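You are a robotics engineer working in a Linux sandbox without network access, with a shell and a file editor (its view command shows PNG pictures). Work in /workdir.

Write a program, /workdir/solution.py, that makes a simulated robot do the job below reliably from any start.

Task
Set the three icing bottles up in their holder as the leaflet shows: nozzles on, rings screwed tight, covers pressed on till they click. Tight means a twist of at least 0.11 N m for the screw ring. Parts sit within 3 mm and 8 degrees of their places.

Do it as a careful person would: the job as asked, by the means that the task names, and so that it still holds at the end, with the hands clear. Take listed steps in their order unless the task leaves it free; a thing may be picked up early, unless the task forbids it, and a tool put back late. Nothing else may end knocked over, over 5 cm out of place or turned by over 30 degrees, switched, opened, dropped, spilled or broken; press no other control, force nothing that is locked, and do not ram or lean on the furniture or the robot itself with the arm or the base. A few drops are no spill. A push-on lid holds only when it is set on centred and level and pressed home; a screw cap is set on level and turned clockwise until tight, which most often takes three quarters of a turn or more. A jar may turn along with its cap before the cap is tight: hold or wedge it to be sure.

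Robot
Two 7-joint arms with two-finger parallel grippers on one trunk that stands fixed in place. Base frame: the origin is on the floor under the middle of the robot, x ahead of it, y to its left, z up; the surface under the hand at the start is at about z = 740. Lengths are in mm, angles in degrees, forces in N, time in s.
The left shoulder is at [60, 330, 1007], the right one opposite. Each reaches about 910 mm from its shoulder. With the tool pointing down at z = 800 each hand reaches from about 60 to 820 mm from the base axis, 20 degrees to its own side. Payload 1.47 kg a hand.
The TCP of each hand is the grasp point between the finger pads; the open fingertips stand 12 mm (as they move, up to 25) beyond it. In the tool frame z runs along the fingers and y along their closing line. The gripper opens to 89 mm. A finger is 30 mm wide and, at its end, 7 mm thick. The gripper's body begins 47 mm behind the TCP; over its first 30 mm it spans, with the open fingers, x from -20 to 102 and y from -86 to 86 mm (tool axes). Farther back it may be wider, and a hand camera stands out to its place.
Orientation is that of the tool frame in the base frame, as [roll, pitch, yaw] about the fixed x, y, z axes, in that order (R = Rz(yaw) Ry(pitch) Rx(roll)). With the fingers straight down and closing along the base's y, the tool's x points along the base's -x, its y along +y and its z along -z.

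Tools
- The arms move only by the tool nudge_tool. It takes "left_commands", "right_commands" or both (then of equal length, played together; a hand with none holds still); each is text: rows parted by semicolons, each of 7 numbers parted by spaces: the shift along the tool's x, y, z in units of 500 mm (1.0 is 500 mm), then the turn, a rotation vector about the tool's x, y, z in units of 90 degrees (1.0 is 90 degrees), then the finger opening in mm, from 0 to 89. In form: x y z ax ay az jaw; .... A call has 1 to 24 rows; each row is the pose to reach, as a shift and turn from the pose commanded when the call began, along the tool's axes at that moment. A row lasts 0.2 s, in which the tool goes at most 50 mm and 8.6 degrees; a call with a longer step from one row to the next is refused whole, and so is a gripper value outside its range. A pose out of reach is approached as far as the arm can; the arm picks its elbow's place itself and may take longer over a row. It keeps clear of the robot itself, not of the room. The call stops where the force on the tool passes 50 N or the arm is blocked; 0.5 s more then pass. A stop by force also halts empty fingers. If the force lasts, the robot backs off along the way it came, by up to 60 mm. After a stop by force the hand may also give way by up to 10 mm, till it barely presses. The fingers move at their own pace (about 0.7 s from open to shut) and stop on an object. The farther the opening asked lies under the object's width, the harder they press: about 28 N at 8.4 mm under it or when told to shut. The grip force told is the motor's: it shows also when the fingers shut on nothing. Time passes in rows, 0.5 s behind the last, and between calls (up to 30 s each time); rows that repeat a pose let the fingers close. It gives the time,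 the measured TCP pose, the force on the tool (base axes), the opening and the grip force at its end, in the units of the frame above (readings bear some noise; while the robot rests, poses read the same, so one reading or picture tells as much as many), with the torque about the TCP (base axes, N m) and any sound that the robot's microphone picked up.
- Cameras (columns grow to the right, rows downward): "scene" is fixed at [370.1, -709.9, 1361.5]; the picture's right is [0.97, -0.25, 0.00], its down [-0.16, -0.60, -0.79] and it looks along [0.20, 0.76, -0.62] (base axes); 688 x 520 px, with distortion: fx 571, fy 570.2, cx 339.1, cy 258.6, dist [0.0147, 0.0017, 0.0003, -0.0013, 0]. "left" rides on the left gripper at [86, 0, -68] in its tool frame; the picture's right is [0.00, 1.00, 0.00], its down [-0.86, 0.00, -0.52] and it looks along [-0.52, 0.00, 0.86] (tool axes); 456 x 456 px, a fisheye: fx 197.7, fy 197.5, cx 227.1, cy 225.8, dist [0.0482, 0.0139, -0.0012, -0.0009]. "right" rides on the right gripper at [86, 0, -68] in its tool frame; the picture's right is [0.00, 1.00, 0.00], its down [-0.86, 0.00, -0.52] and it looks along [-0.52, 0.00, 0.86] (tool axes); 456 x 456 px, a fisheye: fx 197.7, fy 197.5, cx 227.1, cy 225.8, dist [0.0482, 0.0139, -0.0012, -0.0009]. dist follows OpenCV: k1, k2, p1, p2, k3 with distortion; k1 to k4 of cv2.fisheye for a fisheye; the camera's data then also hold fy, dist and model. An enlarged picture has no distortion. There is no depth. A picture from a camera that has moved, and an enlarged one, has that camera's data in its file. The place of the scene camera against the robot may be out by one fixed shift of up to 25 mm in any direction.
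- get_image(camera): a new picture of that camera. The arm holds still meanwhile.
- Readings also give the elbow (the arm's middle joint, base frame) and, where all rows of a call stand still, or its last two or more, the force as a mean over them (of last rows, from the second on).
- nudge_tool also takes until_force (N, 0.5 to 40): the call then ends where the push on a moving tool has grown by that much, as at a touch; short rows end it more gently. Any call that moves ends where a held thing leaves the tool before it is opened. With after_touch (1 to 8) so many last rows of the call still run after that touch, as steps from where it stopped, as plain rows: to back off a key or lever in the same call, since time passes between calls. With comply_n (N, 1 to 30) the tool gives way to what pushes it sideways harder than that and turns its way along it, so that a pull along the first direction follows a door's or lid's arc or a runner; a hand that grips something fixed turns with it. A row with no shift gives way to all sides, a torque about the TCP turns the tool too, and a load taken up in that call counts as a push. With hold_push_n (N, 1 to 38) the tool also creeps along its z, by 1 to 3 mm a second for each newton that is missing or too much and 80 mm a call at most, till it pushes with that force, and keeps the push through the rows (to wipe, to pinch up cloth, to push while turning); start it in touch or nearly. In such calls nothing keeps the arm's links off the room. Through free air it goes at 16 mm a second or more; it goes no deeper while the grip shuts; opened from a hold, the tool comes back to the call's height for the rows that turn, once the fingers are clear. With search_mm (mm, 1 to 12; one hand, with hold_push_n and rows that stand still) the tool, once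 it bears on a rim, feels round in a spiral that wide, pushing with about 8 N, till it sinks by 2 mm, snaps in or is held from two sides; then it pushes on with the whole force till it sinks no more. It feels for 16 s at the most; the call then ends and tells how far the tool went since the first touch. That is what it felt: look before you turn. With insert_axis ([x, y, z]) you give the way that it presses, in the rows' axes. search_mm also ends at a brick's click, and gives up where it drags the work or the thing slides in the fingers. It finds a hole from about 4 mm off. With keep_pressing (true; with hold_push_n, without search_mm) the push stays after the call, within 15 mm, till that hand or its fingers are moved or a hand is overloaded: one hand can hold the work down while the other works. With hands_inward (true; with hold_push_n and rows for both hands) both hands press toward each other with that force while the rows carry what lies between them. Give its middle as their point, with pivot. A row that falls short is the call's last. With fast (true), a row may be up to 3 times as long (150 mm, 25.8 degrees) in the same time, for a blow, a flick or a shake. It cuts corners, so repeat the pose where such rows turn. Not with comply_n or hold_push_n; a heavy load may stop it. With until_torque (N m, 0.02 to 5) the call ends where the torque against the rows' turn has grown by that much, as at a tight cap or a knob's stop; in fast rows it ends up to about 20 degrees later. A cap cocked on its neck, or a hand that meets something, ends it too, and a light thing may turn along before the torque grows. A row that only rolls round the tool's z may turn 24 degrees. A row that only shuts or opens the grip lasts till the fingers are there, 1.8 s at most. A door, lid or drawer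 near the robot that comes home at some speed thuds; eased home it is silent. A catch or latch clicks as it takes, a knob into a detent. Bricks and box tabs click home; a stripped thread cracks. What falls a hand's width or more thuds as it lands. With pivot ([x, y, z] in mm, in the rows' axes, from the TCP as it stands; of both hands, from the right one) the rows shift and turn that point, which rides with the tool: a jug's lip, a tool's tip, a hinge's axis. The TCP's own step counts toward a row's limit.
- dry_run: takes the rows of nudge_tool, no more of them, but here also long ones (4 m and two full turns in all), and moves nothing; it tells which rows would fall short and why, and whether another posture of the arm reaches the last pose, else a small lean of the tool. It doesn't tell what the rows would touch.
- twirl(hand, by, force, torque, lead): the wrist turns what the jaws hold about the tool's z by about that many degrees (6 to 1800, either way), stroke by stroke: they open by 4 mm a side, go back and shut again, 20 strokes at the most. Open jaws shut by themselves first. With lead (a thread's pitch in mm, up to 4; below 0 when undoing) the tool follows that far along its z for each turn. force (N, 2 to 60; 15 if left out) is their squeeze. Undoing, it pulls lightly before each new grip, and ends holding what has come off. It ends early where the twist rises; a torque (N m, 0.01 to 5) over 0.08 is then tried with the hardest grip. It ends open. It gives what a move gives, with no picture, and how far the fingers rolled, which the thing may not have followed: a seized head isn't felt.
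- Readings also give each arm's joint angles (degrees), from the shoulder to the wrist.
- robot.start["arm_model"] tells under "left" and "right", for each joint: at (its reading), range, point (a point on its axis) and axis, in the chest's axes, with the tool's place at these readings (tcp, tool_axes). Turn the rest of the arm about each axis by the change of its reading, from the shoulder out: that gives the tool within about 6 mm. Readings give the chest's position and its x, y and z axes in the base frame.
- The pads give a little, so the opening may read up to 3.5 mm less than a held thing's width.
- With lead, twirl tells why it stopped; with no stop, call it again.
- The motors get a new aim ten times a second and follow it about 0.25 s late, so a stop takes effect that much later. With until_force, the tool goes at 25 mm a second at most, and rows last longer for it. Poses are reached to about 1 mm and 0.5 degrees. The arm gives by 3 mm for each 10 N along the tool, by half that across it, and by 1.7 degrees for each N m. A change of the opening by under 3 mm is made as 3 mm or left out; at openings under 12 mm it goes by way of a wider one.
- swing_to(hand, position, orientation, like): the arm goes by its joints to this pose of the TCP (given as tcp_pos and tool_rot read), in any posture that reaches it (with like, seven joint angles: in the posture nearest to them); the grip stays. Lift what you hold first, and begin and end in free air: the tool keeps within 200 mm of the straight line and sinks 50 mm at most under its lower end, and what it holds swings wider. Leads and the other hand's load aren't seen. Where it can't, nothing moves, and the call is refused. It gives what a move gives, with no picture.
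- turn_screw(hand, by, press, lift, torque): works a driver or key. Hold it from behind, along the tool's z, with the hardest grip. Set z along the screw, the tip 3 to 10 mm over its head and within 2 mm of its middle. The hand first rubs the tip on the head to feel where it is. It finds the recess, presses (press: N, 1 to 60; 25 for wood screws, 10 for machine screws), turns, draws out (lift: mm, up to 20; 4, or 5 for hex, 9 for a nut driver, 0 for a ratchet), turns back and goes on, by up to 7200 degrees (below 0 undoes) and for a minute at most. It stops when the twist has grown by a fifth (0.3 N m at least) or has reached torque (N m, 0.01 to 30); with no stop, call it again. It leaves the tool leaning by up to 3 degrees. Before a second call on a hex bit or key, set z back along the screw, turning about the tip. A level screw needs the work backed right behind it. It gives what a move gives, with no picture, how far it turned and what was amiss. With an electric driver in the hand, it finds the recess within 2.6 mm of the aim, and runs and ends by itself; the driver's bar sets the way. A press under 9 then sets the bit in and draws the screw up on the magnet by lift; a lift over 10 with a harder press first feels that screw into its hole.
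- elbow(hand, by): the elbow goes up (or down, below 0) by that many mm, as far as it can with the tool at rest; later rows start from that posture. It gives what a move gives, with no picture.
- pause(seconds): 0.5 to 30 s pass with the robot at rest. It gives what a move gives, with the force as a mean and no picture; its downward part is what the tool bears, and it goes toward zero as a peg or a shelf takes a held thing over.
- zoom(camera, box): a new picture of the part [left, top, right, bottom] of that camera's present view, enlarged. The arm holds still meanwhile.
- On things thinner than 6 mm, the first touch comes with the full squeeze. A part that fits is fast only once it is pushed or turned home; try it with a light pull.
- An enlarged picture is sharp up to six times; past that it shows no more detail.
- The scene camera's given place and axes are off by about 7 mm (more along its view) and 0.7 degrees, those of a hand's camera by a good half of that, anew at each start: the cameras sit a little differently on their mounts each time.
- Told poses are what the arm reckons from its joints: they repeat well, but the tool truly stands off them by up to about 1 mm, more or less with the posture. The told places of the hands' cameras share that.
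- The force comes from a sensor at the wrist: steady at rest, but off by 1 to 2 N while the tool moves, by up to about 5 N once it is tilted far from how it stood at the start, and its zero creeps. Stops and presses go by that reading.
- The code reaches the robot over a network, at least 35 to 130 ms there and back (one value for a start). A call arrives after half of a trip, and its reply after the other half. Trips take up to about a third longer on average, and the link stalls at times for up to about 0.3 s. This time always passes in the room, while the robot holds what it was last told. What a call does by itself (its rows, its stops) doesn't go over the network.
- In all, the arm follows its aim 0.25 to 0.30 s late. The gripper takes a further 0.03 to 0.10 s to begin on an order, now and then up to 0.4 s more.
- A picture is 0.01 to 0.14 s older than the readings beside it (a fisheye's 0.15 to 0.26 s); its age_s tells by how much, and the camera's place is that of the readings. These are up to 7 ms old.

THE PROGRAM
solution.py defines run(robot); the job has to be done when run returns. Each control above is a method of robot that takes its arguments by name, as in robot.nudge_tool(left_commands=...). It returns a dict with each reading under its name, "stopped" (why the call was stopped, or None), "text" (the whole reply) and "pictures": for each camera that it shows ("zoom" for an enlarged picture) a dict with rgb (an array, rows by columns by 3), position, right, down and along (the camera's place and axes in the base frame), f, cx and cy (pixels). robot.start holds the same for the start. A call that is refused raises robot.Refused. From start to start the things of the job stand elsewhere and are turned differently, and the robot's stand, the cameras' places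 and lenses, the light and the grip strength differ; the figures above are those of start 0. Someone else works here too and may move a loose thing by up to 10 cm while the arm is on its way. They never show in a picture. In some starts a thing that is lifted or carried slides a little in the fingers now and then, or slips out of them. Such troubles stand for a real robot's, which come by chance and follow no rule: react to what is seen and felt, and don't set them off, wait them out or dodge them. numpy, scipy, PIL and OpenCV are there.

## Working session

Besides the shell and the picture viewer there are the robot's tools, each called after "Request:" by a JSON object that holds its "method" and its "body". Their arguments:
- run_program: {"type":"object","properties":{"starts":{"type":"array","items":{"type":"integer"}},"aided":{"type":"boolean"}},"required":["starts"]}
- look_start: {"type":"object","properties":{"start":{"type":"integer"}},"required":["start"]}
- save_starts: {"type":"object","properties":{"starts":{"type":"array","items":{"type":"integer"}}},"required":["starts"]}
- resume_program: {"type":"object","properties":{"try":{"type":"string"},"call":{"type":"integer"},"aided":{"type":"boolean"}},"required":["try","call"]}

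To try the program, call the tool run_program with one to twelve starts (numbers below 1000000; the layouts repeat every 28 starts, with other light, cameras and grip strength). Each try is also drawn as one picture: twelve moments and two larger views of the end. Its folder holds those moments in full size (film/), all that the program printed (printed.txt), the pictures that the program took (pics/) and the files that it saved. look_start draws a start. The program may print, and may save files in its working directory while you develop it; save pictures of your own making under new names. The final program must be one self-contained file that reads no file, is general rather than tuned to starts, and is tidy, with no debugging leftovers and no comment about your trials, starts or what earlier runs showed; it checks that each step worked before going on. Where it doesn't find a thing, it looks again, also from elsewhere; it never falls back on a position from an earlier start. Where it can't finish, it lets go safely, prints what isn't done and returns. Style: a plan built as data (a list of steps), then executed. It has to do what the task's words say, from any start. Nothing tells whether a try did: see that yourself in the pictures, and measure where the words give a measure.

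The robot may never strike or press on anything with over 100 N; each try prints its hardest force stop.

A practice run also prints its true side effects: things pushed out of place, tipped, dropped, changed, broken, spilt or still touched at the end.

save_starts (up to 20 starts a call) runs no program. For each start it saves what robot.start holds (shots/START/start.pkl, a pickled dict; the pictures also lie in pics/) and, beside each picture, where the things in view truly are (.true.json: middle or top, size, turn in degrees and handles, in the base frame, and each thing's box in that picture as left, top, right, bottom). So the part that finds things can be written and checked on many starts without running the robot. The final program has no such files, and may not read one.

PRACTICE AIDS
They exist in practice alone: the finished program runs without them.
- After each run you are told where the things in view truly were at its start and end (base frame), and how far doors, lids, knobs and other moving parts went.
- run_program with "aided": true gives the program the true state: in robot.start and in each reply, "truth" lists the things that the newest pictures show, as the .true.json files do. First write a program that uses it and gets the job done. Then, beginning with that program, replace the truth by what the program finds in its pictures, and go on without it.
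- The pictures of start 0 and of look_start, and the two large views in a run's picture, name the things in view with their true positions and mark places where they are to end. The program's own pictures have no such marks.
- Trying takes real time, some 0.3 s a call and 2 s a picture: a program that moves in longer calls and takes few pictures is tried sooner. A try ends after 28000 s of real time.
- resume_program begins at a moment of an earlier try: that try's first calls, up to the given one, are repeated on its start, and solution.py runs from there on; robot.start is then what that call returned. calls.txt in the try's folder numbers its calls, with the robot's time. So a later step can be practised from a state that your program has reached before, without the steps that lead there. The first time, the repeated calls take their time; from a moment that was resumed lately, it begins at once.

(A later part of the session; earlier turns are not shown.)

```bash
cd /workdir && ls && wc -l src/* && cat src/a_head.py src/b_shapes.py
```

```text
dev
log.txt
pics
runs
shots
solution.py
src
start0
   88 src/a_head.py
  199 src/b_shapes.py
  312 src/c_vision.py
   59 src/d_arm.py
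  264 src/d_plan.py
  126 src/e_rig.py
  468 src/f_job.py
 1516 total
"""Sets three icing bottles up in their holder: bottles, nozzles, screw rings, covers.

Things are found by fitting their outlines to pictures of the hand cameras. Lengths are in mm,
angles in degrees, forces in N. A pose is a 4 x 4 matrix in the base frame; a round part has its
origin in the middle of its base and its z along its axis.
"""
from collections import Counter
from dataclasses import dataclass, field, replace
from functools import cached_property
from itertools import product

import cv2
import numpy as np
from scipy import ndimage
from scipy.spatial.transform import Rotation

HANDS = ("left", "right")
COLOURS = ("red", "blue", "green")
NOZZLE_OF = {"red": "round", "blue": "star", "green": "grass"}
TABLE = 740.0
AREA = np.array([[240.0, -440.0], [880.0, 460.0]])
UP = np.array([0.0, 0.0, 1.0])


class Trouble(Exception):
    """An attempt at a step has gone wrong."""


# ---------------------------------------------------------------- poses

def pose_of(position=(0, 0, 0), axes=np.eye(3)):
    pose = np.eye(4)
    pose[:3, :3], pose[:3, 3] = axes, position
    return pose


def turn(x=0.0, y=0.0, z=0.0):
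    """The pose turned by this rotation vector."""
    return pose_of(axes=Rotation.from_rotvec([x, y, z], degrees=True).as_matrix())


def shifted(pose, shift):
    return pose_of(pose[:3, 3] + shift, pose[:3, :3])


def turned(pose, rotvec, centre):
    """The pose turned about a point by a rotation vector of the base frame."""
    return pose_of(centre) @ turn(*rotvec) @ pose_of(-np.asarray(centre)) @ pose


def tool_pose(position, heading, lean=0.0):
    """Fingers down and camera towards the heading; a lean tips the fingers that way too."""
    return pose_of(position) @ turn(z=heading) @ turn(y=-lean) @ turn(x=180)


def place(pose, points):
    """Points given in the frame of the pose, in the frame outside."""
    return np.asarray(points) @ pose[:3, :3].T + pose[:3, 3]


def local(pose, points):
    """Points of the frame outside, in the frame of the pose."""
    return (np.asarray(points) - pose[:3, 3]) @ pose[:3, :3]


def rotvec_between(start, end):
    return Rotation.from_matrix(end[:3, :3] @ start[:3, :3].T).as_rotvec(degrees=True)


def length(vectors):
    return np.linalg.norm(vectors, axis=-1)


def unit(vectors):
    return vectors / np.maximum(length(vectors), 1e-9)[..., None]


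def angle_between(first, second):
    return np.degrees(np.arctan2(length(np.cross(first, second)), first @ second))


def tilt_of(pose):
    return angle_between(pose[:3, 2], UP)


def heading_of(vector):
    return np.degrees(np.arctan2(vector[1], vector[0]))


# ---------------------------------------------------------------- shapes

def along_path(corners, spacing):
    """Evenly spread points on a polyline, with its direction there."""
    points, directions = [], []
    for a, b in zip(corners[:-1], corners[1:]):
        count = max(1, round(length(b - a) / spacing))
        points += [a + (b - a) * (i + 0.5) / count for i in range(count)]
        directions += [(b - a) / count] * count
    return np.array(points), np.array(directions)


def circle(radius, height, spacing, centre=(0.0, 0.0)):
    angles = np.linspace(0, 2 * np.pi, max(8, round(2 * np.pi * radius / spacing)) + 1)
    corners = np.column_stack([centre[0] + radius * np.cos(angles), centre[1] + radius * np.sin(angles),
                               np.full(len(angles), height)])
    return corners[:-1], np.cross(UP, corners[:-1] - (*centre, height)) * angles[1]


def revolve(profile, angles):
    """The points of a profile of (radius, height), turned about z by the angles (radians)."""
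    return np.column_stack([profile[:, 0] * np.cos(angles), profile[:, 0] * np.sin(angles), profile[:, 1]])


class Round:
    """A solid of revolution, from profiles of (radius, height).

    rims are the circles that show as edges, paint is the stretch of heights that bears its colour,
    rests are the ways it can lie on a table, as (tilt, height of its origin).
    """

    def __init__(self, outside, bore, rims, paint, rests):
        self.outside, self.bore = np.array(outside, float), np.array(bore, float)
        self.paint, self.rests = paint, rests
        self.radius, self.height = self.outside.max(0)
        self.middle = np.array([0, 0, self.height / 2])
        self.size = np.hypot(self.radius, self.height / 2)
        wall, slope = along_path(self.outside, 2.5)
        self.wall, self.slope = wall[slope[:, 1] > 0.1], slope[slope[:, 1] > 0.1]
        self.rims = [np.vstack(v) for v in zip(*(circle(r, h, 3.0) for r, h in rims))]

    def radius_at(self, heights):
        return np.interp(heights, self.outside[:, 1], self.outside[:, 0], -1, -1)

    def contains(self, points):
        radius, height = length(points[..., :2]), points[..., 2]
        bore = np.interp(height, self.bore[:, 1], self.bore[:, 0], -1, -1)
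        return (radius < self.radius_at(height) - 0.3) & (radius > bore + 0.3)

    def distance(self, points):
        """About how far the points lie outside."""
        height = np.clip(points[..., 2], 0.01, self.height - 0.01)
        widest = np.maximum.accumulate(self.outside[::-1, 0])[::-1]
        out = length(points[..., :2]) - np.interp(height, self.outside[:, 1], widest)
        return outside_by(np.stack([out, np.abs(points[..., 2] - self.height / 2) - self.height / 2], -1))

    def edges(self, eye):
        """Points and steps of the outline and the rims, for an eye at this place."""
        radius, height = self.wall.T
        cosine = (radius + self.slope[:, 0] / self.slope[:, 1] * (eye[2] - height)) / length(eye[:2])
        grazed = np.abs(cosine) < 1
        points, steps = [self.rims[0]], [self.rims[1]]
        for side in (-1, 1):
            angles = np.arctan2(eye[1], eye[0]) + side * np.arccos(cosine[grazed])
            points.append(revolve(self.wall[grazed], angles))
            steps.append(revolve(self.slope[grazed], angles))
        return np.vstack(points), np.vstack(steps)

    def painted(self, eye):
        """Points of the coloured surface on the side of the eye."""
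        wall = self.wall[(self.wall[:, 1] > self.paint[0]) & (self.wall[:, 1] < self.paint[1])] - (1.0, 0)
        return np.vstack([revolve(wall, np.arctan2(eye[1], eye[0]) + a) for a in (-0.8, -0.3, 0.3, 0.8)])


class Holder:
    """The block with three holes and a colour tag beside each; its origin is on the table."""

    half = np.array([127.5, 42.5, 15.0])
    middle = np.array([0.0, 0.0, 15.0])
    size = length(half)
    holes = {"red": np.array([-85.0, 0, 6]), "blue": np.array([0.0, 0, 6]), "green": np.array([85.0, 0, 6])}
    tag = np.array([0.0, -33.5, 24.0])

    def __init__(self):
        square = np.array([[-1, -1, 0], [1, -1, 0], [1, 1, 0], [-1, 1, 0], [-1, -1, 0]], float)
        lines = [along_path(square * self.half + (0, 0, height), 7.0) for height in (0.8, 29.3)]
        for hole in self.holes.values():
            lines.append(along_path(square * (18, 5.5, 0) + hole + self.tag, 5.0))
            lines.append(circle(22.8, 29.4, 5.0, hole[:2]))
        self.rims = [np.vstack(v) for v in zip(*lines)]

    def contains(self, points):
        from_hole = np.hypot((points[..., 0] + 42.5) % 85 - 42.5, points[..., 1])
        return (self.distance(points) < -0.3) & ((from_hole > 23.1) | (points[..., 2] < 5.5))

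    def distance(self, points):
        return outside_by(np.abs(points - self.middle) - self.half)

    def edges(self, eye):
        return self.rims


def outside_by(excess):
    """The signed distance from a box, given how far each coordinate exceeds it."""
    return length(np.maximum(excess, 0)) + np.minimum(excess.max(-1), 0)


def nozzle_shape(tip, rims, lying):
    return Round(outside=[(13, 0), (13, 1.2), (10.75, 1.2), (10.75, 12), tip], bore=[(9.7, 0), (8, 8)],
                 rims=[(13, 0.5), (9.7, 0), *rims], paint=(3, 26), rests=[(0, 0), (lying, 12.7)])


SHAPES = {
    "holder": Holder(),
    "bottle": Round(outside=[(19.5, 0), (21.8, 2.5), (21.9, 68), (15.7, 74.3), (13.5, 74.3), (13.5, 91.3),
                             (8, 92), (8, 97), (5.7, 102)],
                    bore=[(0, -2), (0, -1)],
                    rims=[(19.5, 0), (21.8, 2.5), (21.8, 64), (22, 68), (15.7, 74.3), (13.4, 91.3), (4.4, 102.2)],
                    paint=(28, 60), rests=[(0, 0), (90, 22)]),
    "round": nozzle_shape((2.6, 36), [(10.75, 1.5), (1.8, 36)], 104),
    "star": nozzle_shape((4.6, 37), [(10.75, 1.5)], 103),
    "grass": nozzle_shape((6.7, 32.5), [(6.7, 32.5)], 101),
    "ring": Round(outside=[(18.9, 0), (18.9, 19), (13.6, 19), (13.6, 24.2), (12.8, 25)],
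                  bore=[(14.4, 0), (14.4, 16), (11.5, 16), (11.5, 25)],
                  rims=[(18.9, 0.4), (18.8, 19), (13.6, 24.2), (11.5, 25), (14.6, 0.4), (11.6, 16)],
                  paint=(2, 18), rests=[(0, 0), (90, 19), (180, 25)]),
    "cover": Round(outside=[(16.4, 0), (16.8, 9), (13.9, 40.3), (11.8, 42)],
                   bore=[(14.8, 0), (13.7, 7), (11, 39)],
                   rims=[(16.4, 0), (14.8, 0), (13.9, 40.3), (11.8, 42)],
                   paint=(3, 38), rests=[(96, 17.6), (0, 0), (180, 42)]),
}
OPEN = 89.0


@dataclass(eq=False)
class Part:
    """A thing of the job. colour tells the bottle that it belongs to, tint how it looks."""

    kind: str
    colour: str
    tint: str
    pose: np.ndarray = None
    mounted: bool = False
    fastened: bool = False
    missed_at: list = field(default_factory=list)

    @property
    def shape(self):
        return SHAPES[self.kind]

    @property
    def middle(self):
        return place(self.pose, self.shape.middle)

    @property
    def points(self):
        return place(self.pose, self.shape.rims[0])

    def __str__(self):
        return f"{self.kind} nozzle" if self.kind in NOZZLE_OF.values() else f"{self.colour} {self.kind}"


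def resting_pose(shape, rest, middle, heading):
    """The pose of a shape that lies on the table with its middle over a point."""
    pose = turn(z=heading) @ turn(y=rest[0])
    return shifted(pose, (*(middle[:2] - place(pose, shape.middle)[:2]), TABLE + rest[1]))


def fingertip(width):
    """How far the fingertips stand beyond the TCP at this opening."""
    return np.interp(width, (0, 21, 44, 66, OPEN), (25, 24.5, 23, 19, 12))


def hand_solids(width):
    """The hand as convex solids in the tool frame, each from two rectangles (x, x, y, y, z)."""
    tip, pad, knuckle = fingertip(width), width / 2, 54 + 0.3 * width
    finger = [((-15, 15, pad, pad + 7, tip), (-15, 15, pad, pad + 13, tip - 9)),
              ((-15, 15, pad, pad + 13, tip - 9), (-15, 15, pad, pad + 14, tip - 40)),
              ((-14, 14, pad + 3, pad + 22, tip - 36), (-20, 20, 8, knuckle, -60))]
    mirrored = [tuple((a, b, -d, -c, z) for a, b, c, d, z in ends) for ends in finger]
    body = [((-25, 25, -45, 45, -47), (-30, 30, -52, 52, -85))]
    behind = [((-30, 30, -52, 52, -85), (-38, 38, -52, 52, -150)),
              ((-58, -35, -16, 16, -77), (-58, -35, -16, 16, -122)),
              ((72, 102, -16, 16, -60), (30, 102, -16, 16, -100))]
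    return [np.array([[(x, y, z) for x, y in product((a, b), (c, d))] for a, b, c, d, z in ends], float)
            for ends in finger + mirrored + body + behind]


def hand_points(width):
    """Points spread through the hand, and which of them belong to the fingertips."""
    clouds = []
    for index, solid in enumerate(hand_solids(width)):
        counts = 2 + (np.ptp(solid.reshape(-1, 3), axis=0) / (12 if index < 6 else 26)).astype(int)
        shares = [np.linspace((1, 0), (0, 1), count) for count in counts]
        clouds.append(np.einsum("ia,jb,kc,cabd->ijkd", *shares, solid.reshape(2, 2, 2, 3)).reshape(-1, 3))
    points = np.vstack(clouds)
    return points, points[:, 2] > fingertip(width) - 30
```

```bash
cd /workdir && cat src/c_vision.py
```

```text
# ---------------------------------------------------------------- pictures

HUES = {"red": (0, 16), "blue": (220, 25), "green": (120, 35), "gold": (42, 16)}


def camera_pose(picture):
    return pose_of(picture["position"], np.column_stack([picture[k] for k in ("right", "down", "along")]))


class View:
    """An enlarged picture, with its edges and colours worked out."""

    def __init__(self, picture, correction, aim, gripper):
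        self.told, self.correction = camera_pose(picture), correction
        self.focal, self.centre = picture["f"], np.array([picture["cx"], picture["cy"]])
        self.pixel = local(self.told, aim)[2] / self.focal
        self.rgb = picture["rgb"]
        mask = np.ones(self.rgb.shape[:2], np.uint8)
        for solid in gripper:
            cv2.fillConvexPoly(mask, cv2.convexHull(self.project(solid.reshape(-1, 3)).astype(np.int32)), 0)
        margin = 2 * int(1.5 * self.focal / 110) + 1
        self.clear = cv2.erode(mask, np.ones((margin, margin), np.uint8)).astype(np.float32)
        self.edges = self.find_edges()
        self.soft_edges = cv2.GaussianBlur(self.edges, (0, 0), max(1.0, 0.8 / self.pixel))

    def find_edges(self):
        """Thin edges as vectors of at most unit length, at twice the angle of their normal."""
        blur = np.clip(0.25 / self.pixel, 0.9, 1.6)
        image = cv2.GaussianBlur(np.sqrt(self.rgb.astype(np.float32) + 8), (0, 0), blur)
        dx, dy = (cv2.Sobel(image, -1, *order, scale=blur / 8) for order in ((1, 0), (0, 1)))
        xx, yy, xy = (dx * dx).sum(2), (dy * dy).sum(2), (dx * dy).sum(2)
        floor = 0.02 + 4 * np.median(xx + yy)
        strongest = cv2.dilate(xx + yy, np.ones((2 * round(blur) + 3,) * 2, np.uint8))
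        return np.dstack([xx - yy, 2 * xy]) / (strongest + floor)[..., None]

    @cached_property
    def tints(self):
        """For each tint, how much each pixel looks like it."""
        rgb = cv2.GaussianBlur(self.rgb.astype(np.float32), (0, 0), 0.8)
        pale = rgb[(rgb.min(2) > 0.65 * rgb.max(2)) & (rgb.min(2) > 50)]
        hue, saturation, value = cv2.split(cv2.cvtColor(
            rgb / (np.median(pale, 0) if len(pale) else np.float32(150)), cv2.COLOR_RGB2HSV))
        vivid = np.clip((saturation - 0.15) / 0.2, 0, 1) * (value > 0.1)
        tints = {name: vivid * (np.abs((hue - mean + 180) % 360 - 180) < spread)
                 for name, (mean, spread) in HUES.items()}
        grey = self.rgb.max(2)
        coarse = cv2.resize(grey, None, fx=self.pixel / 2, fy=self.pixel / 2, interpolation=cv2.INTER_AREA)
        shade = 1 - grey / (cv2.resize(cv2.medianBlur(coarse, 31), grey.shape[::-1]) + 1.0)
        tints["black"] = (1 - vivid) * np.clip((0.42 - value) / 0.15, 0, 1)
        tints["silver"] = (1 - vivid) * np.clip((value - 0.2) / 0.15, 0, 1) * np.clip((shade - 0.04) / 0.1, 0, 1)
        return {name: tint.astype(np.float32) for name, tint in tints.items()}

    @property
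    def camera(self):
        return self.told @ self.correction

    @property
    def eye(self):
        return self.camera[:3, 3]

    def project(self, points):
        rays = local(self.camera, points)
        return rays[..., :2] / np.maximum(rays[..., 2:], 1) * self.focal + self.centre

    def sample(self, image, points):
        """The image's values where a list or a table of points shows; 0 outside the picture."""
        pixels = self.project(points).astype(np.float32)
        values = cv2.remap(image, pixels.reshape(len(points), -1, 2), None, cv2.INTER_LINEAR)
        return values.reshape(points.shape[:-1] + image.shape[2:])

    def shows(self, point):
        return self.sample(self.clear, np.array([point]))[0] > 0.5


def hidden(shape, pose, points, eye):
    """Which of the points the shape hides from the eye."""
    points, eye = local(pose, points), local(pose, eye)
    rays = unit(eye - points)
    nearest = ((shape.middle - points) * rays).sum(1)
    passing = (length(points + nearest[:, None] * rays - shape.middle) < shape.size) & (nearest > -shape.size)
    first = np.maximum(nearest[passing] - shape.size, 0.8)
    depths = first[:, None] + np.arange(0, 2 * shape.size, max(1.2, shape.size / 30))
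    passing[passing] = shape.contains(points[passing, None] + depths[..., None] * rays[passing, None]).any(1)
    return passing


@dataclass
class Outline:
    """The edges that a shape shows in a view: points, the way across the edge, the edge vector
    expected in the picture and the length that each point stands for."""

    points: np.ndarray
    across: np.ndarray
    expected: np.ndarray
    weights: np.ndarray


def outline(shape, pose, view, others=()):
    eye = view.eye
    points, steps = shape.edges(local(pose, eye))
    points, steps = place(pose, points), steps @ pose[:3, :3].T
    seen = (view.sample(view.clear, points) > 0.99) & (points[:, 2] > TABLE - 2)
    for solid, where in [(shape, pose)] + [(other.shape, other.pose) for other in others]:
        if seen.any():
            seen[seen] = ~hidden(solid, where, points[seen], eye)
    points, steps = points[seen], steps[seen]
    across = np.cross(unit(eye - points), steps)
    du, dv = unit(view.project(points + 0.1 * steps) - view.project(points)).T
    return Outline(points, unit(across), np.column_stack([dv * dv - du * du, -2 * du * dv]), length(across))


def match(line, view, reach):
    """How far across the outline the nearest fitting edge lies at each point, and how clear it is."""
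    offsets = np.linspace(-1.5, 1.5, 2 * int(2.5 * reach / view.pixel) + 5) * reach
    probes = line.points[:, None] + offsets[:, None] * line.across[:, None]
    response = (view.sample(view.edges, probes) * line.expected[:, None]).sum(2)
    before, here, after = response[:, :-2], response[:, 1:-1], response[:, 2:]
    peaks = np.where((here > before) & (here >= after), np.maximum(here, 0), 0)
    best = np.arange(len(peaks)), (peaks * np.exp(-(offsets[1:-1] / reach) ** 2)).argmax(1)
    bend = np.maximum(2 * here[best] - before[best] - after[best], 1e-6)
    fine = np.clip((after[best] - before[best]) / (2 * bend), -0.5, 0.5)
    return offsets[1:-1][best[1]] + fine * (offsets[1] - offsets[0]), peaks[best]


def agreement(line, view, shifts):
    """For each of a table of shifts, how much of the shifted outline lies on edges."""
    keep = slice(None, None, 1 + len(line.points) // 90)
    edges = view.sample(view.soft_edges, shifts.reshape(-1, 1, 3) + line.points[keep])
    score = np.einsum("snk,nk->s", edges, (line.expected * line.weights[:, None])[keep])
    return keep.step * score.reshape(shifts.shape[:2])


def match_whole(line, view, reach):
    """Like match, but the outline is shifted as one piece."""
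    ray = unit(line.points.mean(0) - view.eye)
    sideways = unit(np.cross(ray, view.camera[:3, 1]))
    shifts = shift_table(reach, 1, sideways, np.cross(ray, sideways))
    score = agreement(line, view, shifts) / (line.weights.sum() + 30)
    return line.across @ shifts.reshape(-1, 3)[score.argmax()], np.full(len(line.points), max(0, score.max()))


def support(shape, pose, views, others=()):
    """The share of the shape's outline that the pictures bear out."""
    found, total = 0.0, 30.0
    for view in views:
        line = outline(shape, pose, view, others)
        if len(line.points):
            reach = 0.3 + 0.8 * view.pixel
            offsets, clearness = match(line, view, reach)
            found += line.weights @ (clearness * np.exp(-(offsets / reach) ** 2 / 2))
            total += line.weights.sum()
    return found / total


def tint_share(part, pose, views, others=()):
    """The share of the part's coloured surface that has its tint in the pictures."""
    found, total = 0.0, 1.0
    for view in views:
        points = place(pose, part.shape.painted(local(pose, view.eye)))
        weights = view.sample(view.clear, points)
        for other in others:
            weights *= ~hidden(other.shape, other.pose, points, view.eye)
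        found += weights @ view.sample(view.tints[part.tint], points)
        total += weights.sum()
    return found / total


def likeness(part, views, others=()):
    """How well the pictures bear out the part in its pose, by outline and tint."""
    share = tint_share(part, part.pose, views, others) if part.tint else 1
    return support(part.shape, part.pose, views, others) * min(1, share / 0.5)


def scan(shape, poses, shifts, views, others=(), slack=0):
    """Tries each pose at each of a table of shifts; gives the best score and pose. With slack, each
    view may be off by so many cells of that table."""
    best = (-1.0, poses[0])
    for pose in poses:
        found, total = np.zeros(shifts.shape[:2]), 30.0
        for view in views:
            line = outline(shape, pose, view, others)
            if len(line.points):
                found += ndimage.maximum_filter(agreement(line, view, shifts), 2 * slack + 1)
                total += line.weights.sum()
        found = ndimage.uniform_filter(found, slack | 1) / total
        if found.max() > best[0]:
            best = (found.max(), shifted(pose, shifts.reshape(-1, 3)[found.argmax()]))
    return best


def shift_table(radius, step, first=(1, 0, 0), second=(0, 1, 0)):
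    ticks = step * np.arange(-round(radius / step), round(radius / step) + 1)
    return ticks[:, None, None] * np.array(first, float) + ticks[None, :, None] * np.array(second, float)


def freedom(shift, spin, axes=np.eye(3)):
    """How a fit may move a thing: the spreads of its shift and turn along three axes."""
    return np.kron(np.eye(2), axes) * (*shift, *np.radians(spin))


ON_TABLE = freedom((8, 8, 0), (0, 0, 10))


def fit(parts, play, views, reaches, others=(), camera_play=0.0):
    """Moves the parts till their outlines lie on the edges of the pictures. reaches tells how far each
    round looks for an edge. With camera_play (mm), the cameras' corrections are fitted too."""
    corrections = list({id(view.correction): view.correction for view in views if camera_play}.values())
    camera_play = camera_play * freedom((1, 1, 1), (0.1, 0.1, 0.1))
    moved = np.zeros((len(parts) + len(corrections), 6))
    for reach in reaches:
        normal, pull = np.eye(moved.size), -moved.ravel()
        for (index, part), view in product(enumerate(parts), views):
            line = outline(part.shape, part.pose, view, [p for p in (*parts, *others) if p is not part])
            if not len(line.points):
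                continue
            span = reach + view.pixel
            offsets, clearness = (match_whole if reach > 3 else match)(line, view, span)
            weights = line.weights / 6 * clearness ** 2 / (1 + (offsets / (0.4 * span)) ** 2) / (0.3 * span) ** 2
            slopes = np.zeros((len(offsets), *moved.shape))
            slopes[:, index] = np.hstack([line.across, np.cross(line.points - part.middle, line.across)]) @ play
            for slot, correction in enumerate(corrections, len(parts)):
                if correction is view.correction:
                    across, rays = line.across @ view.camera[:3, :3], local(view.camera, line.points)
                    slopes[:, slot] = -np.hstack([across, np.cross(rays, across)]) @ camera_play
            slopes = slopes.reshape(len(offsets), -1)
            normal += slopes.T @ (slopes * weights[:, None])
            pull = pull + slopes.T @ (weights * offsets)
        steps = np.linalg.solve(normal, pull).reshape(-1, 6)
        moved += steps
        for part, step in zip(parts, steps):
            twist = play @ step
            part.pose = shifted(turned(part.pose, np.degrees(twist[3:]), part.middle), twist[:3])
        for correction, step in zip(corrections, steps[len(parts):]):
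            twist = camera_play @ step
            correction[:] = correction @ shifted(turn(*np.degrees(twist[3:])), twist[:3])


# ---------------------------------------------------------------- finding things on the table

CELL = 4.0


def table_grid(height):
    xs, ys = (np.arange(low, high, CELL) for low, high in AREA.T)
    return np.stack(np.meshgrid(xs, ys, [height], indexing="ij"), -1)[:, :, 0]


def table_map(views, tint, height):
    """The mean over the views of a tint, laid onto a level plane."""
    grid = table_grid(height)
    clear = [view.sample(view.clear, grid) for view in views]
    return sum(c * view.sample(view.tints[tint], grid) for c, view in zip(clear, views)) / (sum(clear) + 0.3)


def spots(chart, height, count, size=8.0):
    """The places where a table map stands out most from its surroundings."""
    blobs = ndimage.gaussian_filter(chart, size / CELL) - ndimage.gaussian_filter(chart, 3 * size / CELL)
    peaks = (blobs == ndimage.maximum_filter(blobs, 7)) & (blobs > 0.01)
    return table_grid(height)[peaks][np.argsort(-blobs[peaks])[:count]]


def find_holder(holder, views, others=(), slack=0):
    """Looks for three colour tags in a row; gives the best score and pose."""
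    height = TABLE + 2 * Holder.half[2]
    charts = {colour: ndimage.gaussian_filter(table_map(views, colour, height), 1.2)
              for colour in COLOURS}
    guesses = []
    for spot, heading in product(spots(charts["blue"], height, 10, 5.0), range(0, 360, 3)):
        pose = pose_of(spot) @ turn(z=heading) @ pose_of(-Holder.holes["blue"] - Holder.tag)
        cells = {c: (place(pose, Holder.holes[c] + Holder.tag)[:2] - AREA[0]) / CELL for c in COLOURS}
        guesses.append((min(ndimage.map_coordinates(charts[c], cells[c][:, None], order=1)[0] for c in COLOURS),
                        pose))
    guesses.sort(key=lambda guess: -guess[0])
    return max((scan(holder.shape, [turned(pose, (0, 0, a), pose[:3, 3]) for a in (-1, 1)], shift_table(16, 2),
                     views, others, slack) for _, pose in guesses[:6]), key=lambda found: found[0])


def sightings(part, rests, views, others, slack=0):
    """Places on the table where a part may lie in one of these ways, each as (score, pose)."""
    found = []
    chart = table_map(views, part.tint, TABLE + 12)
    for spot, rest in product(spots(chart, TABLE + 12, 10 if part.tint == "silver" else 7), rests):
        near = [view for view in views if view.shows(spot)]
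        around = [other for other in others if length(other.middle - spot) < other.shape.size + 90]
        headings = range(0, 360, 15) if rest[0] % 180 else [0]
        poses = [resting_pose(part.shape, rest, spot, heading) for heading in headings]
        score, pose = scan(part.shape, poses, shift_table(22 if part.kind == "bottle" else 14, 2), near, around, slack)
        trial = replace(part, pose=pose)
        if slack:
            score *= min(1, tint_share(part, pose, near, around) / 0.5)
        else:
            fit([trial], ON_TABLE, near, (2, 1, 0.5), around)
            score = likeness(trial, near, around)
        found.append((score * 0.75 ** sum(length(trial.middle - missed) < 15 for missed in part.missed_at), trial.pose))
    return found


def find_all(parts, views, fixed, least, upset=False, slack=0):
    """Gives the parts their likeliest poses on the table, no two in one place; returns those found.
    Unless they may be upset, they are taken to lie in their usual way."""
    found = []
    for group in ([p for p in parts if p.kind == "bottle"], [p for p in parts if p.kind != "bottle"]):
        offers = [(score, pose, part) for part in group for score, pose in
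                  sightings(part, part.shape.rests[:None if upset else 1], views, fixed + found, slack)]
        for score, pose, part in sorted(offers, key=lambda offer: -offer[0]):
            middle = place(pose, part.shape.middle)
            if score > least and part not in found and all(
                    other.shape.distance(local(other.pose, middle)) > 5 for other in fixed + found):
                part.pose = pose
                found.append(part)
    return found
```

```bash
cd /workdir && cat src/d_arm.py src/d_plan.py
```

```text
# ---------------------------------------------------------------- arms

class Arm:
    """Kinematics of one arm, for many postures at once."""

    def __init__(self, hand, start):
        model = start["arm_model"][hand]
        chest = pose_of(start["chest position"], np.array(start["chest axes"]).T)
        self.side = 1 if hand == "left" else -1
        self.zero, self.range = np.array(model["at"]), np.array(model["range"])
        self.points = place(chest, model["point"])
        self.axes = unit(np.array(model["axis"]) @ chest[:3, :3].T)
        self.tool = chest @ pose_of(model["tcp"], np.array(model["tool_axes"]).T)
        self.shoulder = self.points[0]
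        self.span = length(self.points[3] - self.shoulder) + length(self.points[5] - self.points[3])

    def forward(self, joints):
        """Tool poses, joint points and joint axes."""
        chain = np.tile(np.eye(4), (len(joints), 1, 1))
        points, axes = [], []
        for point, axis, angle in zip(self.points, self.axes, (joints - self.zero).T):
            points.append(chain[:, :3, :3] @ point + chain[:, :3, 3])
            axes.append(chain[:, :3, :3] @ axis)
            link = np.tile(np.eye(4), (len(joints), 1, 1))
            link[:, :3, :3] = Rotation.from_rotvec(np.outer(angle, axis), degrees=True).as_matrix()
            link[:, :3, 3] = point - link[:, :3, :3] @ point
            chain = chain @ link
        return chain @ self.tool, np.stack(points, 1), np.stack(axes, 1)

    def inverse(self, poses, joints=None, rounds=30):
        """Postures with the elbow up for these tool poses, and whether each gets there."""
        poses = np.asarray(poses)
        if joints is None:
            wrist = poses[:, :3, 3] - 247 * poses[:, :3, 2] - self.shoulder
            joints = np.tile([0.0, 0, 0, 110, 0, 70, 0], (len(poses), 1))
            joints[:, 0] = -self.side * heading_of(wrist.T)
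            tools = self.forward(joints)[0]
            twist = np.swapaxes(tools[:, :3, :3], 1, 2) @ poses[:, :3, :3]
            joints[:, 6] = -self.side * heading_of([twist[:, 0, 0] + twist[:, 1, 1],
                                                    twist[:, 1, 0] - twist[:, 0, 1]])
        joints = np.array(joints, float)
        for left in range(rounds, -1, -1):
            tools, points, axes = self.forward(joints)
            spin = Rotation.from_matrix(poses[:, :3, :3] @ np.swapaxes(tools[:, :3, :3], 1, 2))
            error = np.hstack([poses[:, :3, 3] - tools[:, :3, 3], 200 * spin.as_rotvec()])
            if not left:
                break
            moves = np.concatenate([np.cross(axes, tools[:, None, :3, 3] - points), 200 * axes], 2)
            wish = np.zeros_like(joints)
            wish[:, 2] = -0.3 * np.radians(joints[:, 2]) * (left > rounds / 3)
            rest = error - np.einsum("nj,njk->nk", wish, moves)
            gram = np.swapaxes(moves, 1, 2) @ moves + 60 * np.eye(6)
            step = wish + (moves @ np.linalg.solve(gram, rest[..., None]))[..., 0]
            joints += np.degrees(step / np.maximum(1, np.abs(step).max(1) / 0.35)[:, None])
            joints[:, :6] = np.clip(joints[:, :6], self.range[:6, 0] + 4, self.range[:6, 1] - 4)
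        joints[:, 6] = (joints[:, 6] + 180) % 360 - 180
        return joints, (length(error) < 1.5) & (np.abs(joints[:, 6]) < self.range[6, 1] - 3)


# ---------------------------------------------------------------- choosing grips and ways

@dataclass(frozen=True)
class Hold:
    """Where a part is gripped: its width there, and the heights on it that the fingertips reach
    when they come from its top (foot) or from its base (head)."""

    width: float
    foot: float
    head: float = 0.0
    play: float = 14.0

    @property
    def opening(self):
        return self.width + self.play

    def grip(self, lean, beyond=None):
        """The tool's pose in the part's frame. beyond is how far the pads reach past its axis."""
        if beyond is None:
            beyond = np.interp(90 - abs(90 - abs(lean)), (0, 15, 30, 45, 60, 90), (15, 20, 23, 21, 19, 15))
        tool, side = tool_pose((0, 0, 0), 0, lean), (1 if lean >= 0 else -1)
        corners = place(tool, [(x, 0, fingertip(self.width)) for x in (-15, 15)])
        height = self.foot - corners[:, 2].min() if abs(lean) < 115 else self.head - corners[:, 2].max()
        return shifted(tool, (side * (beyond - (side * corners[:, 0]).max()), 0, height))


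HOLDS = {"bottle": Hold(44, 44, 50), "ring": Hold(38, 4, 18), "cover": Hold(33.4, 4, 28),
         **{kind: Hold(21.5, 4, 20) for kind in NOZZLE_OF.values()}}
COLLAR = Hold(27.3, 19.8, play=7)
COVER_TOP = Hold(0, 42, play=0)
SPINS = np.array([turn(z=angle) for angle in range(0, 360, 15)])
LINK_RADIUS = 55.0


@dataclass
class Stance:
    """A pose of the tool that an arm can take, with its posture and a cost."""

    hand: str
    pose: np.ndarray
    joints: np.ndarray
    cost: float = 0.0


def park_pose(arm):
    return tool_pose((arm.shoulder[0] + 210, arm.shoulder[1] + 210 * arm.side, 1010), 45 * arm.side)


def from_above(poses):
    """Those tool poses that can take a thing off a table or put it there."""
    return poses[(poses[:, 2, 2] < -0.64) & (np.abs(poses[:, 2, 1]) < 0.3) & (poses[:, 2, 0] > -0.45)]


class Planner:
    """Rates poses of the hands among the things on the table."""

    def __init__(self, arms, things):
        self.arms, self.things = arms, things
        self.bounds = np.array([[np.inf, np.inf], [-np.inf, -np.inf]])

    def standing(self, without=None):
        return [thing for thing in self.things if thing.pose is not None and thing is not without]

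    def note_bounds(self):
        """Widens the stretch of table that is known to bear nothing but the things of the job."""
        for thing in self.standing():
            points = thing.points[:, :2]
            self.bounds = np.array([np.minimum(self.bounds[0], points.min(0)),
                                    np.maximum(self.bounds[1], points.max(0))])

    def ceiling(self, without=None):
        """The height above which the way is free."""
        return max([TABLE + 102, *(thing.points[:, 2].max() for thing in self.standing(without))]) + 12

    def surroundings(self, points):
        """How high unknown things may stand under each point: beyond the bounds they are taken to
        rise as steeply as a leaning leaflet."""
        x, y = points[..., 0], points[..., 1]
        sideways = np.maximum(y - self.bounds[1, 1], self.bounds[0, 1] - y)
        return TABLE + (np.maximum(x - self.bounds[1, 0], np.minimum(sideways, x - 330)) - 22) / 0.58

    def gaps(self, hand, points, without):
        """How near each row of points comes to each thing, to the surroundings and to the arms."""
        gaps = [thing.shape.distance(local(thing.pose, points)) for thing in self.standing(without)]
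        gaps.append(0.5 * (points[..., 2] - self.surroundings(points)))
        other = self.arms[HANDS[hand == "left"]]
        ends = other.shoulder[:2], park_pose(other)[:2, 3]
        share = np.clip((points[..., :2] - ends[0]) @ unit(ends[1] - ends[0]), 0, length(ends[1] - ends[0]))
        gaps.append(length(points[..., :2] - ends[0] - share[..., None] * unit(ends[1] - ends[0])) - 130)
        gaps.append(length(points[..., :2] - self.arms[hand].shoulder[:2]) - 85)
        return np.array([gap.min(-1) for gap in gaps])

    def links(self, hand, joints):
        """Middles of balls that cover the wrist and the forearm."""
        tools, points, _ = self.arms[hand].forward(joints)
        wrist = [tools[:, :3, 3] - depth * tools[:, :3, 2] for depth in (185, 247)]
        forearm = [points[:, 5] + share * (points[:, 3] - points[:, 5]) for share in (0, 0.15, 0.3)]
        return np.stack(wrist + forearm, 1)

    def link_gaps(self, hand, joints, without):
        links = self.links(hand, joints)
        return np.vstack([self.gaps(hand, links, without), links[..., 2].min(1) - TABLE]) - LINK_RADIUS

    def arm_clear(self, hand, pose, joints, without):
        """Whether the arm, going on from this posture, gets to the pose and keeps off everything."""
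        joints, reached = self.arms[hand].inverse([pose], [joints], 14)
        return reached[0] and self.link_gaps(hand, joints, without).min() > 0

    def lifts(self, hand, poses, joints, hang, without):
        """How far each pose must rise for the arm, and what hangs below the TCP, to be above all."""
        corners = np.vstack(hand_solids(OPEN) + hand_solids(20)).reshape(-1, 3)
        lowest = np.minimum((poses[:, 2, :3] @ corners.T).min(1), -hang) + poses[:, 2, 3]
        lowest = np.minimum(lowest, self.links(hand, joints)[..., 2].min(1) - LINK_RADIUS)
        return self.ceiling(without) - lowest

    def rate(self, hand, poses, opening, hang=0.0, without=None):
        """The cost of each pose (infinite where it can't be had) and the posture for it."""
        arm, costs, joints = self.arms[hand], np.full(len(poses), np.inf), np.zeros((len(poses), 7))
        cloud, tips = hand_points(opening)
        points = np.einsum("nij,pj->npi", poses[:, :3, :3], cloud) + poses[:, None, :3, 3]
        gaps = np.vstack([self.gaps(hand, points, without), points[:, ~tips, 2].min(1) - TABLE - 8])
        free = np.flatnonzero((gaps.min(0) > 2) & (points[:, tips, 2].min(1) > TABLE + 2.4))
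        if not len(free):
            return costs, joints
        poses = poses[free]
        joints[free], reached = arm.inverse(poses)
        link_gaps = self.link_gaps(hand, joints[free], without)
        raised = poses.copy()
        raised[:, 2, 3] += np.maximum(self.lifts(hand, poses, joints[free], hang, without), 0)
        upper, reached_above = arm.inverse(raised, joints[free], 14)
        stretch = np.max([length(arm.forward(q)[1][:, 5] - arm.shoulder) for q in (joints[free], upper)], 0)
        cost = (8 * np.exp(-gaps[:, free] / 7).sum(0) + 8 * np.exp(-np.maximum(link_gaps, 0) / 20).sum(0)
                + 8 * np.exp((stretch - arm.span) / 18) + (joints[free, 6] / 130) ** 4 + (joints[free, 4] / 110) ** 4
                + (np.minimum(joints[free, 5] - 20, 0) / 45) ** 2 + (np.maximum(joints[free, 5] - 110, 0) / 30) ** 2
                + (np.maximum(joints[free, 3] - 145, 0) / 20) ** 2)
        sound = (reached & reached_above & (link_gaps.min(0) > 5) & (stretch < arm.span - 5)
                 & (np.abs(joints[free, 6]) < 162) & (np.abs(upper - joints[free]).max(1) < 70))
        costs[free[sound]] = cost[sound]
        return costs, joints

    def best(self, hand, poses, opening, hang=0.0, without=None, extra=0.0):
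        """The cheapest of the poses; its cost is infinite if none will do."""
        if not len(poses):
            return Stance(hand, None, None, np.inf)
        costs, joints = self.rate(hand, poses, opening, hang, without)
        index = (costs + extra).argmin()
        return Stance(hand, poses[index], joints[index], (costs + extra)[index])

    def putting(self, hand, part, grip, goal):
        """How to put the gripped part at the goal; grip is the tool's pose in the part's frame."""
        poses = goal @ SPINS @ grip
        if goal[2, 3] < TABLE + 1 or tilt_of(goal) > 10:
            poses = from_above(poses)
        hang = max(poses[0, 2, 3] - min(goal[2, 3], TABLE if tilt_of(goal) > 10 else np.inf), 0) if len(poses) else 0
        return self.best(hand, poses, HOLDS[part.kind].opening, hang, part)

    def transfer(self, part, goal):
        """The best way to take the part such that the same grip puts it at the goal."""
        hold, lying = HOLDS[part.kind], 20 < tilt_of(part.pose) < 160 or 20 < tilt_of(goal) < 160
        best = Stance(None, None, None, np.inf)
        for lean in range(-168, 181, 12):
            reaches = (15, 12, 9, 6) if lying else (None,)
            sets = [from_above(part.pose @ SPINS @ hold.grip(lean, beyond)) for beyond in reaches]
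            poses = np.vstack(sets)
            if not len(poses) or (goal @ SPINS @ hold.grip(lean))[:, 2, 2].min() > 0.25:
                continue
            shallow = np.repeat([(15 - (beyond or 15)) ** 2 / 20 for beyond in reaches], [len(s) for s in sets])
            awkward = shallow + 8 * (1 + poses[:, 2, 2]) + 5 * np.abs(poses[:, 2, 0]) + 8 * np.abs(poses[:, 2, 1])
            for hand in HANDS:
                taking = self.best(hand, poses, hold.opening, poses[0, 2, 3] - TABLE, extra=awkward)
                if taking.cost < best.cost:
                    taking.cost += self.putting(hand, part, np.linalg.inv(part.pose) @ taking.pose, goal).cost
                    best = min(best, taking, key=lambda stance: stance.cost)
        return best

    def shortfall(self, points, margin, without):
        """How far each row of points must rise to pass over all that is within the margin of it."""
        floor = np.maximum(self.surroundings(points), TABLE)
        for thing in self.standing(without):
            level = points * (1, 1, 0) + thing.middle[2] * UP
            near = thing.shape.distance(local(thing.pose, level)) < margin
            floor[near] = np.maximum(floor[near], thing.points[:, 2].max())
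        return (floor - points[..., 2]).max(-1)

    def low_way(self, start, end, part):
        """Poses for carrying a part from over one stance to over another, no higher than what lies
        between them needs; None if the arm can't follow them."""
        arm, ends = self.arms[start.hand], np.array([start.pose[:3, 3], end.pose[:3, 3]])
        count = int(max(length(ends[1] - ends[0]) / 25, np.abs(end.joints - start.joints).max() / 6)) + 3
        joints = np.linspace(start.joints, end.joints, count)
        poses = arm.forward(joints)[0]
        poses[:, :3, 3], poses[0], poses[-1] = np.linspace(*ends, count), start.pose, end.pose
        cloud = np.vstack([hand_points(HOLDS[part.kind].width)[0], local(start.pose, part.points)])
        points = np.einsum("nij,pj->npi", poses[:, :3, :3], cloud) + poses[:, None, :3, 3]
        links = self.links(start.hand, arm.inverse(poses, joints, 8)[0]) - LINK_RADIUS * UP
        heights = poses[:, 2, 3] + 18 + np.maximum(self.shortfall(points, 22, part),
                                                   self.shortfall(links, LINK_RADIUS + 15, part))
        heights[[0, -1]] = np.maximum(heights[[0, -1]], ends[:, 2])
        for _ in range(count ** 2):
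            heights[1:-1] = np.maximum(heights[1:-1], (heights[:-2] + heights[2:]) / 2)
        poses[:, 2, 3] = heights
        joints, reached = arm.inverse(poses, joints)
        clear = self.link_gaps(start.hand, joints, part).min() > 0
        return list(poses) if reached.all() and clear and np.abs(np.diff(joints, axis=0)).max() < 20 else None

    def free_spots(self, part, count):
        """Places in easy reach of both arms where there is most room on the table."""
        grid = table_grid(TABLE + 10)[::3, ::3].reshape(-1, 3)
        grid = grid[(grid[:, :2] > self.bounds[0] + 30).all(1) & (grid[:, :2] < self.bounds[1] - 30).all(1)]
        room = np.min([thing.shape.distance(local(thing.pose, grid)) for thing in self.standing(part)], 0)
        worth = np.minimum(room, part.shape.size + 55) - 0.12 * length(grid[:, :2] - (470, 0))
        worth[room < part.shape.size + 10] = -np.inf
        for _ in range(count):
            if np.isfinite(worth.max()):
                spot = grid[worth.argmax()]
                worth[length(grid - spot) < 90] = -np.inf
                yield spot

    def stopovers(self, part, spot, rests):
        for rest in rests:
            for heading in range(0, 360, 45) if rest[0] % 180 else [0]:
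                yield resting_pose(part.shape, rest, spot, heading)

    def route(self, part, goal):
        """How to take the part and where to put it next: the goal, or else a place on the table
        from which the goal is in easy reach."""
        direct = self.transfer(part, goal)
        best, origin = (direct.cost, direct, goal), part.pose
        rests = [rest for rest in part.shape.rests if rest[0] <= tilt_of(origin) + 20 and rest[0] < 180]
        for spot in self.free_spots(part, 3):
            if best[0] < 30:
                break
            for stopover in self.stopovers(part, spot, rests):
                first = self.transfer(part, stopover)
                if first.cost + 10 < best[0]:
                    part.pose = stopover
                    total = first.cost + self.transfer(part, goal).cost
                    part.pose = origin
                    best = min(best, (total, first, stopover), key=lambda way: way[0])
        if not np.isfinite(best[0]):
            raise Trouble(f"no arm can bring the {part} to its place")
        return best[1:]

    def sweep(self, ring, hold):
        """The widest turn that a hand can give the ring: the stance it begins in, and its angle."""
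        best, headings = (0, None), np.arange(360, -360, -10)
        upright = pose_of(ring.pose[:3, 3])
        for lean, hand in product((0, 15, 25, 35, 45), HANDS):
            poses = np.array([upright @ turn(z=heading) @ hold.grip(lean) for heading in headings[:36]])
            costs, joints = self.rate(hand, poses, hold.opening, without=ring)
            for first in np.flatnonzero(np.isfinite(costs)):
                last = first
                while (last - first < 35 and np.isfinite(costs[(last + 1) % 36])
                       and np.abs(joints[(last + 1) % 36] - joints[last % 36]).max() < 25):
                    last += 1
                    arc = np.arange(first, last + 1) % 36
                    worth = min(last - first, 32 if lean == 0 else 10) / (costs[arc].max() + 10)
                    if worth > best[0] and last - first >= 3:
                        best = (worth, Stance(hand, poses[first], joints[first], costs[first]), 10 * (last - first))
        if not best[0]:
            raise Trouble(f"no arm can turn the {ring}")
        return best[1:]
```

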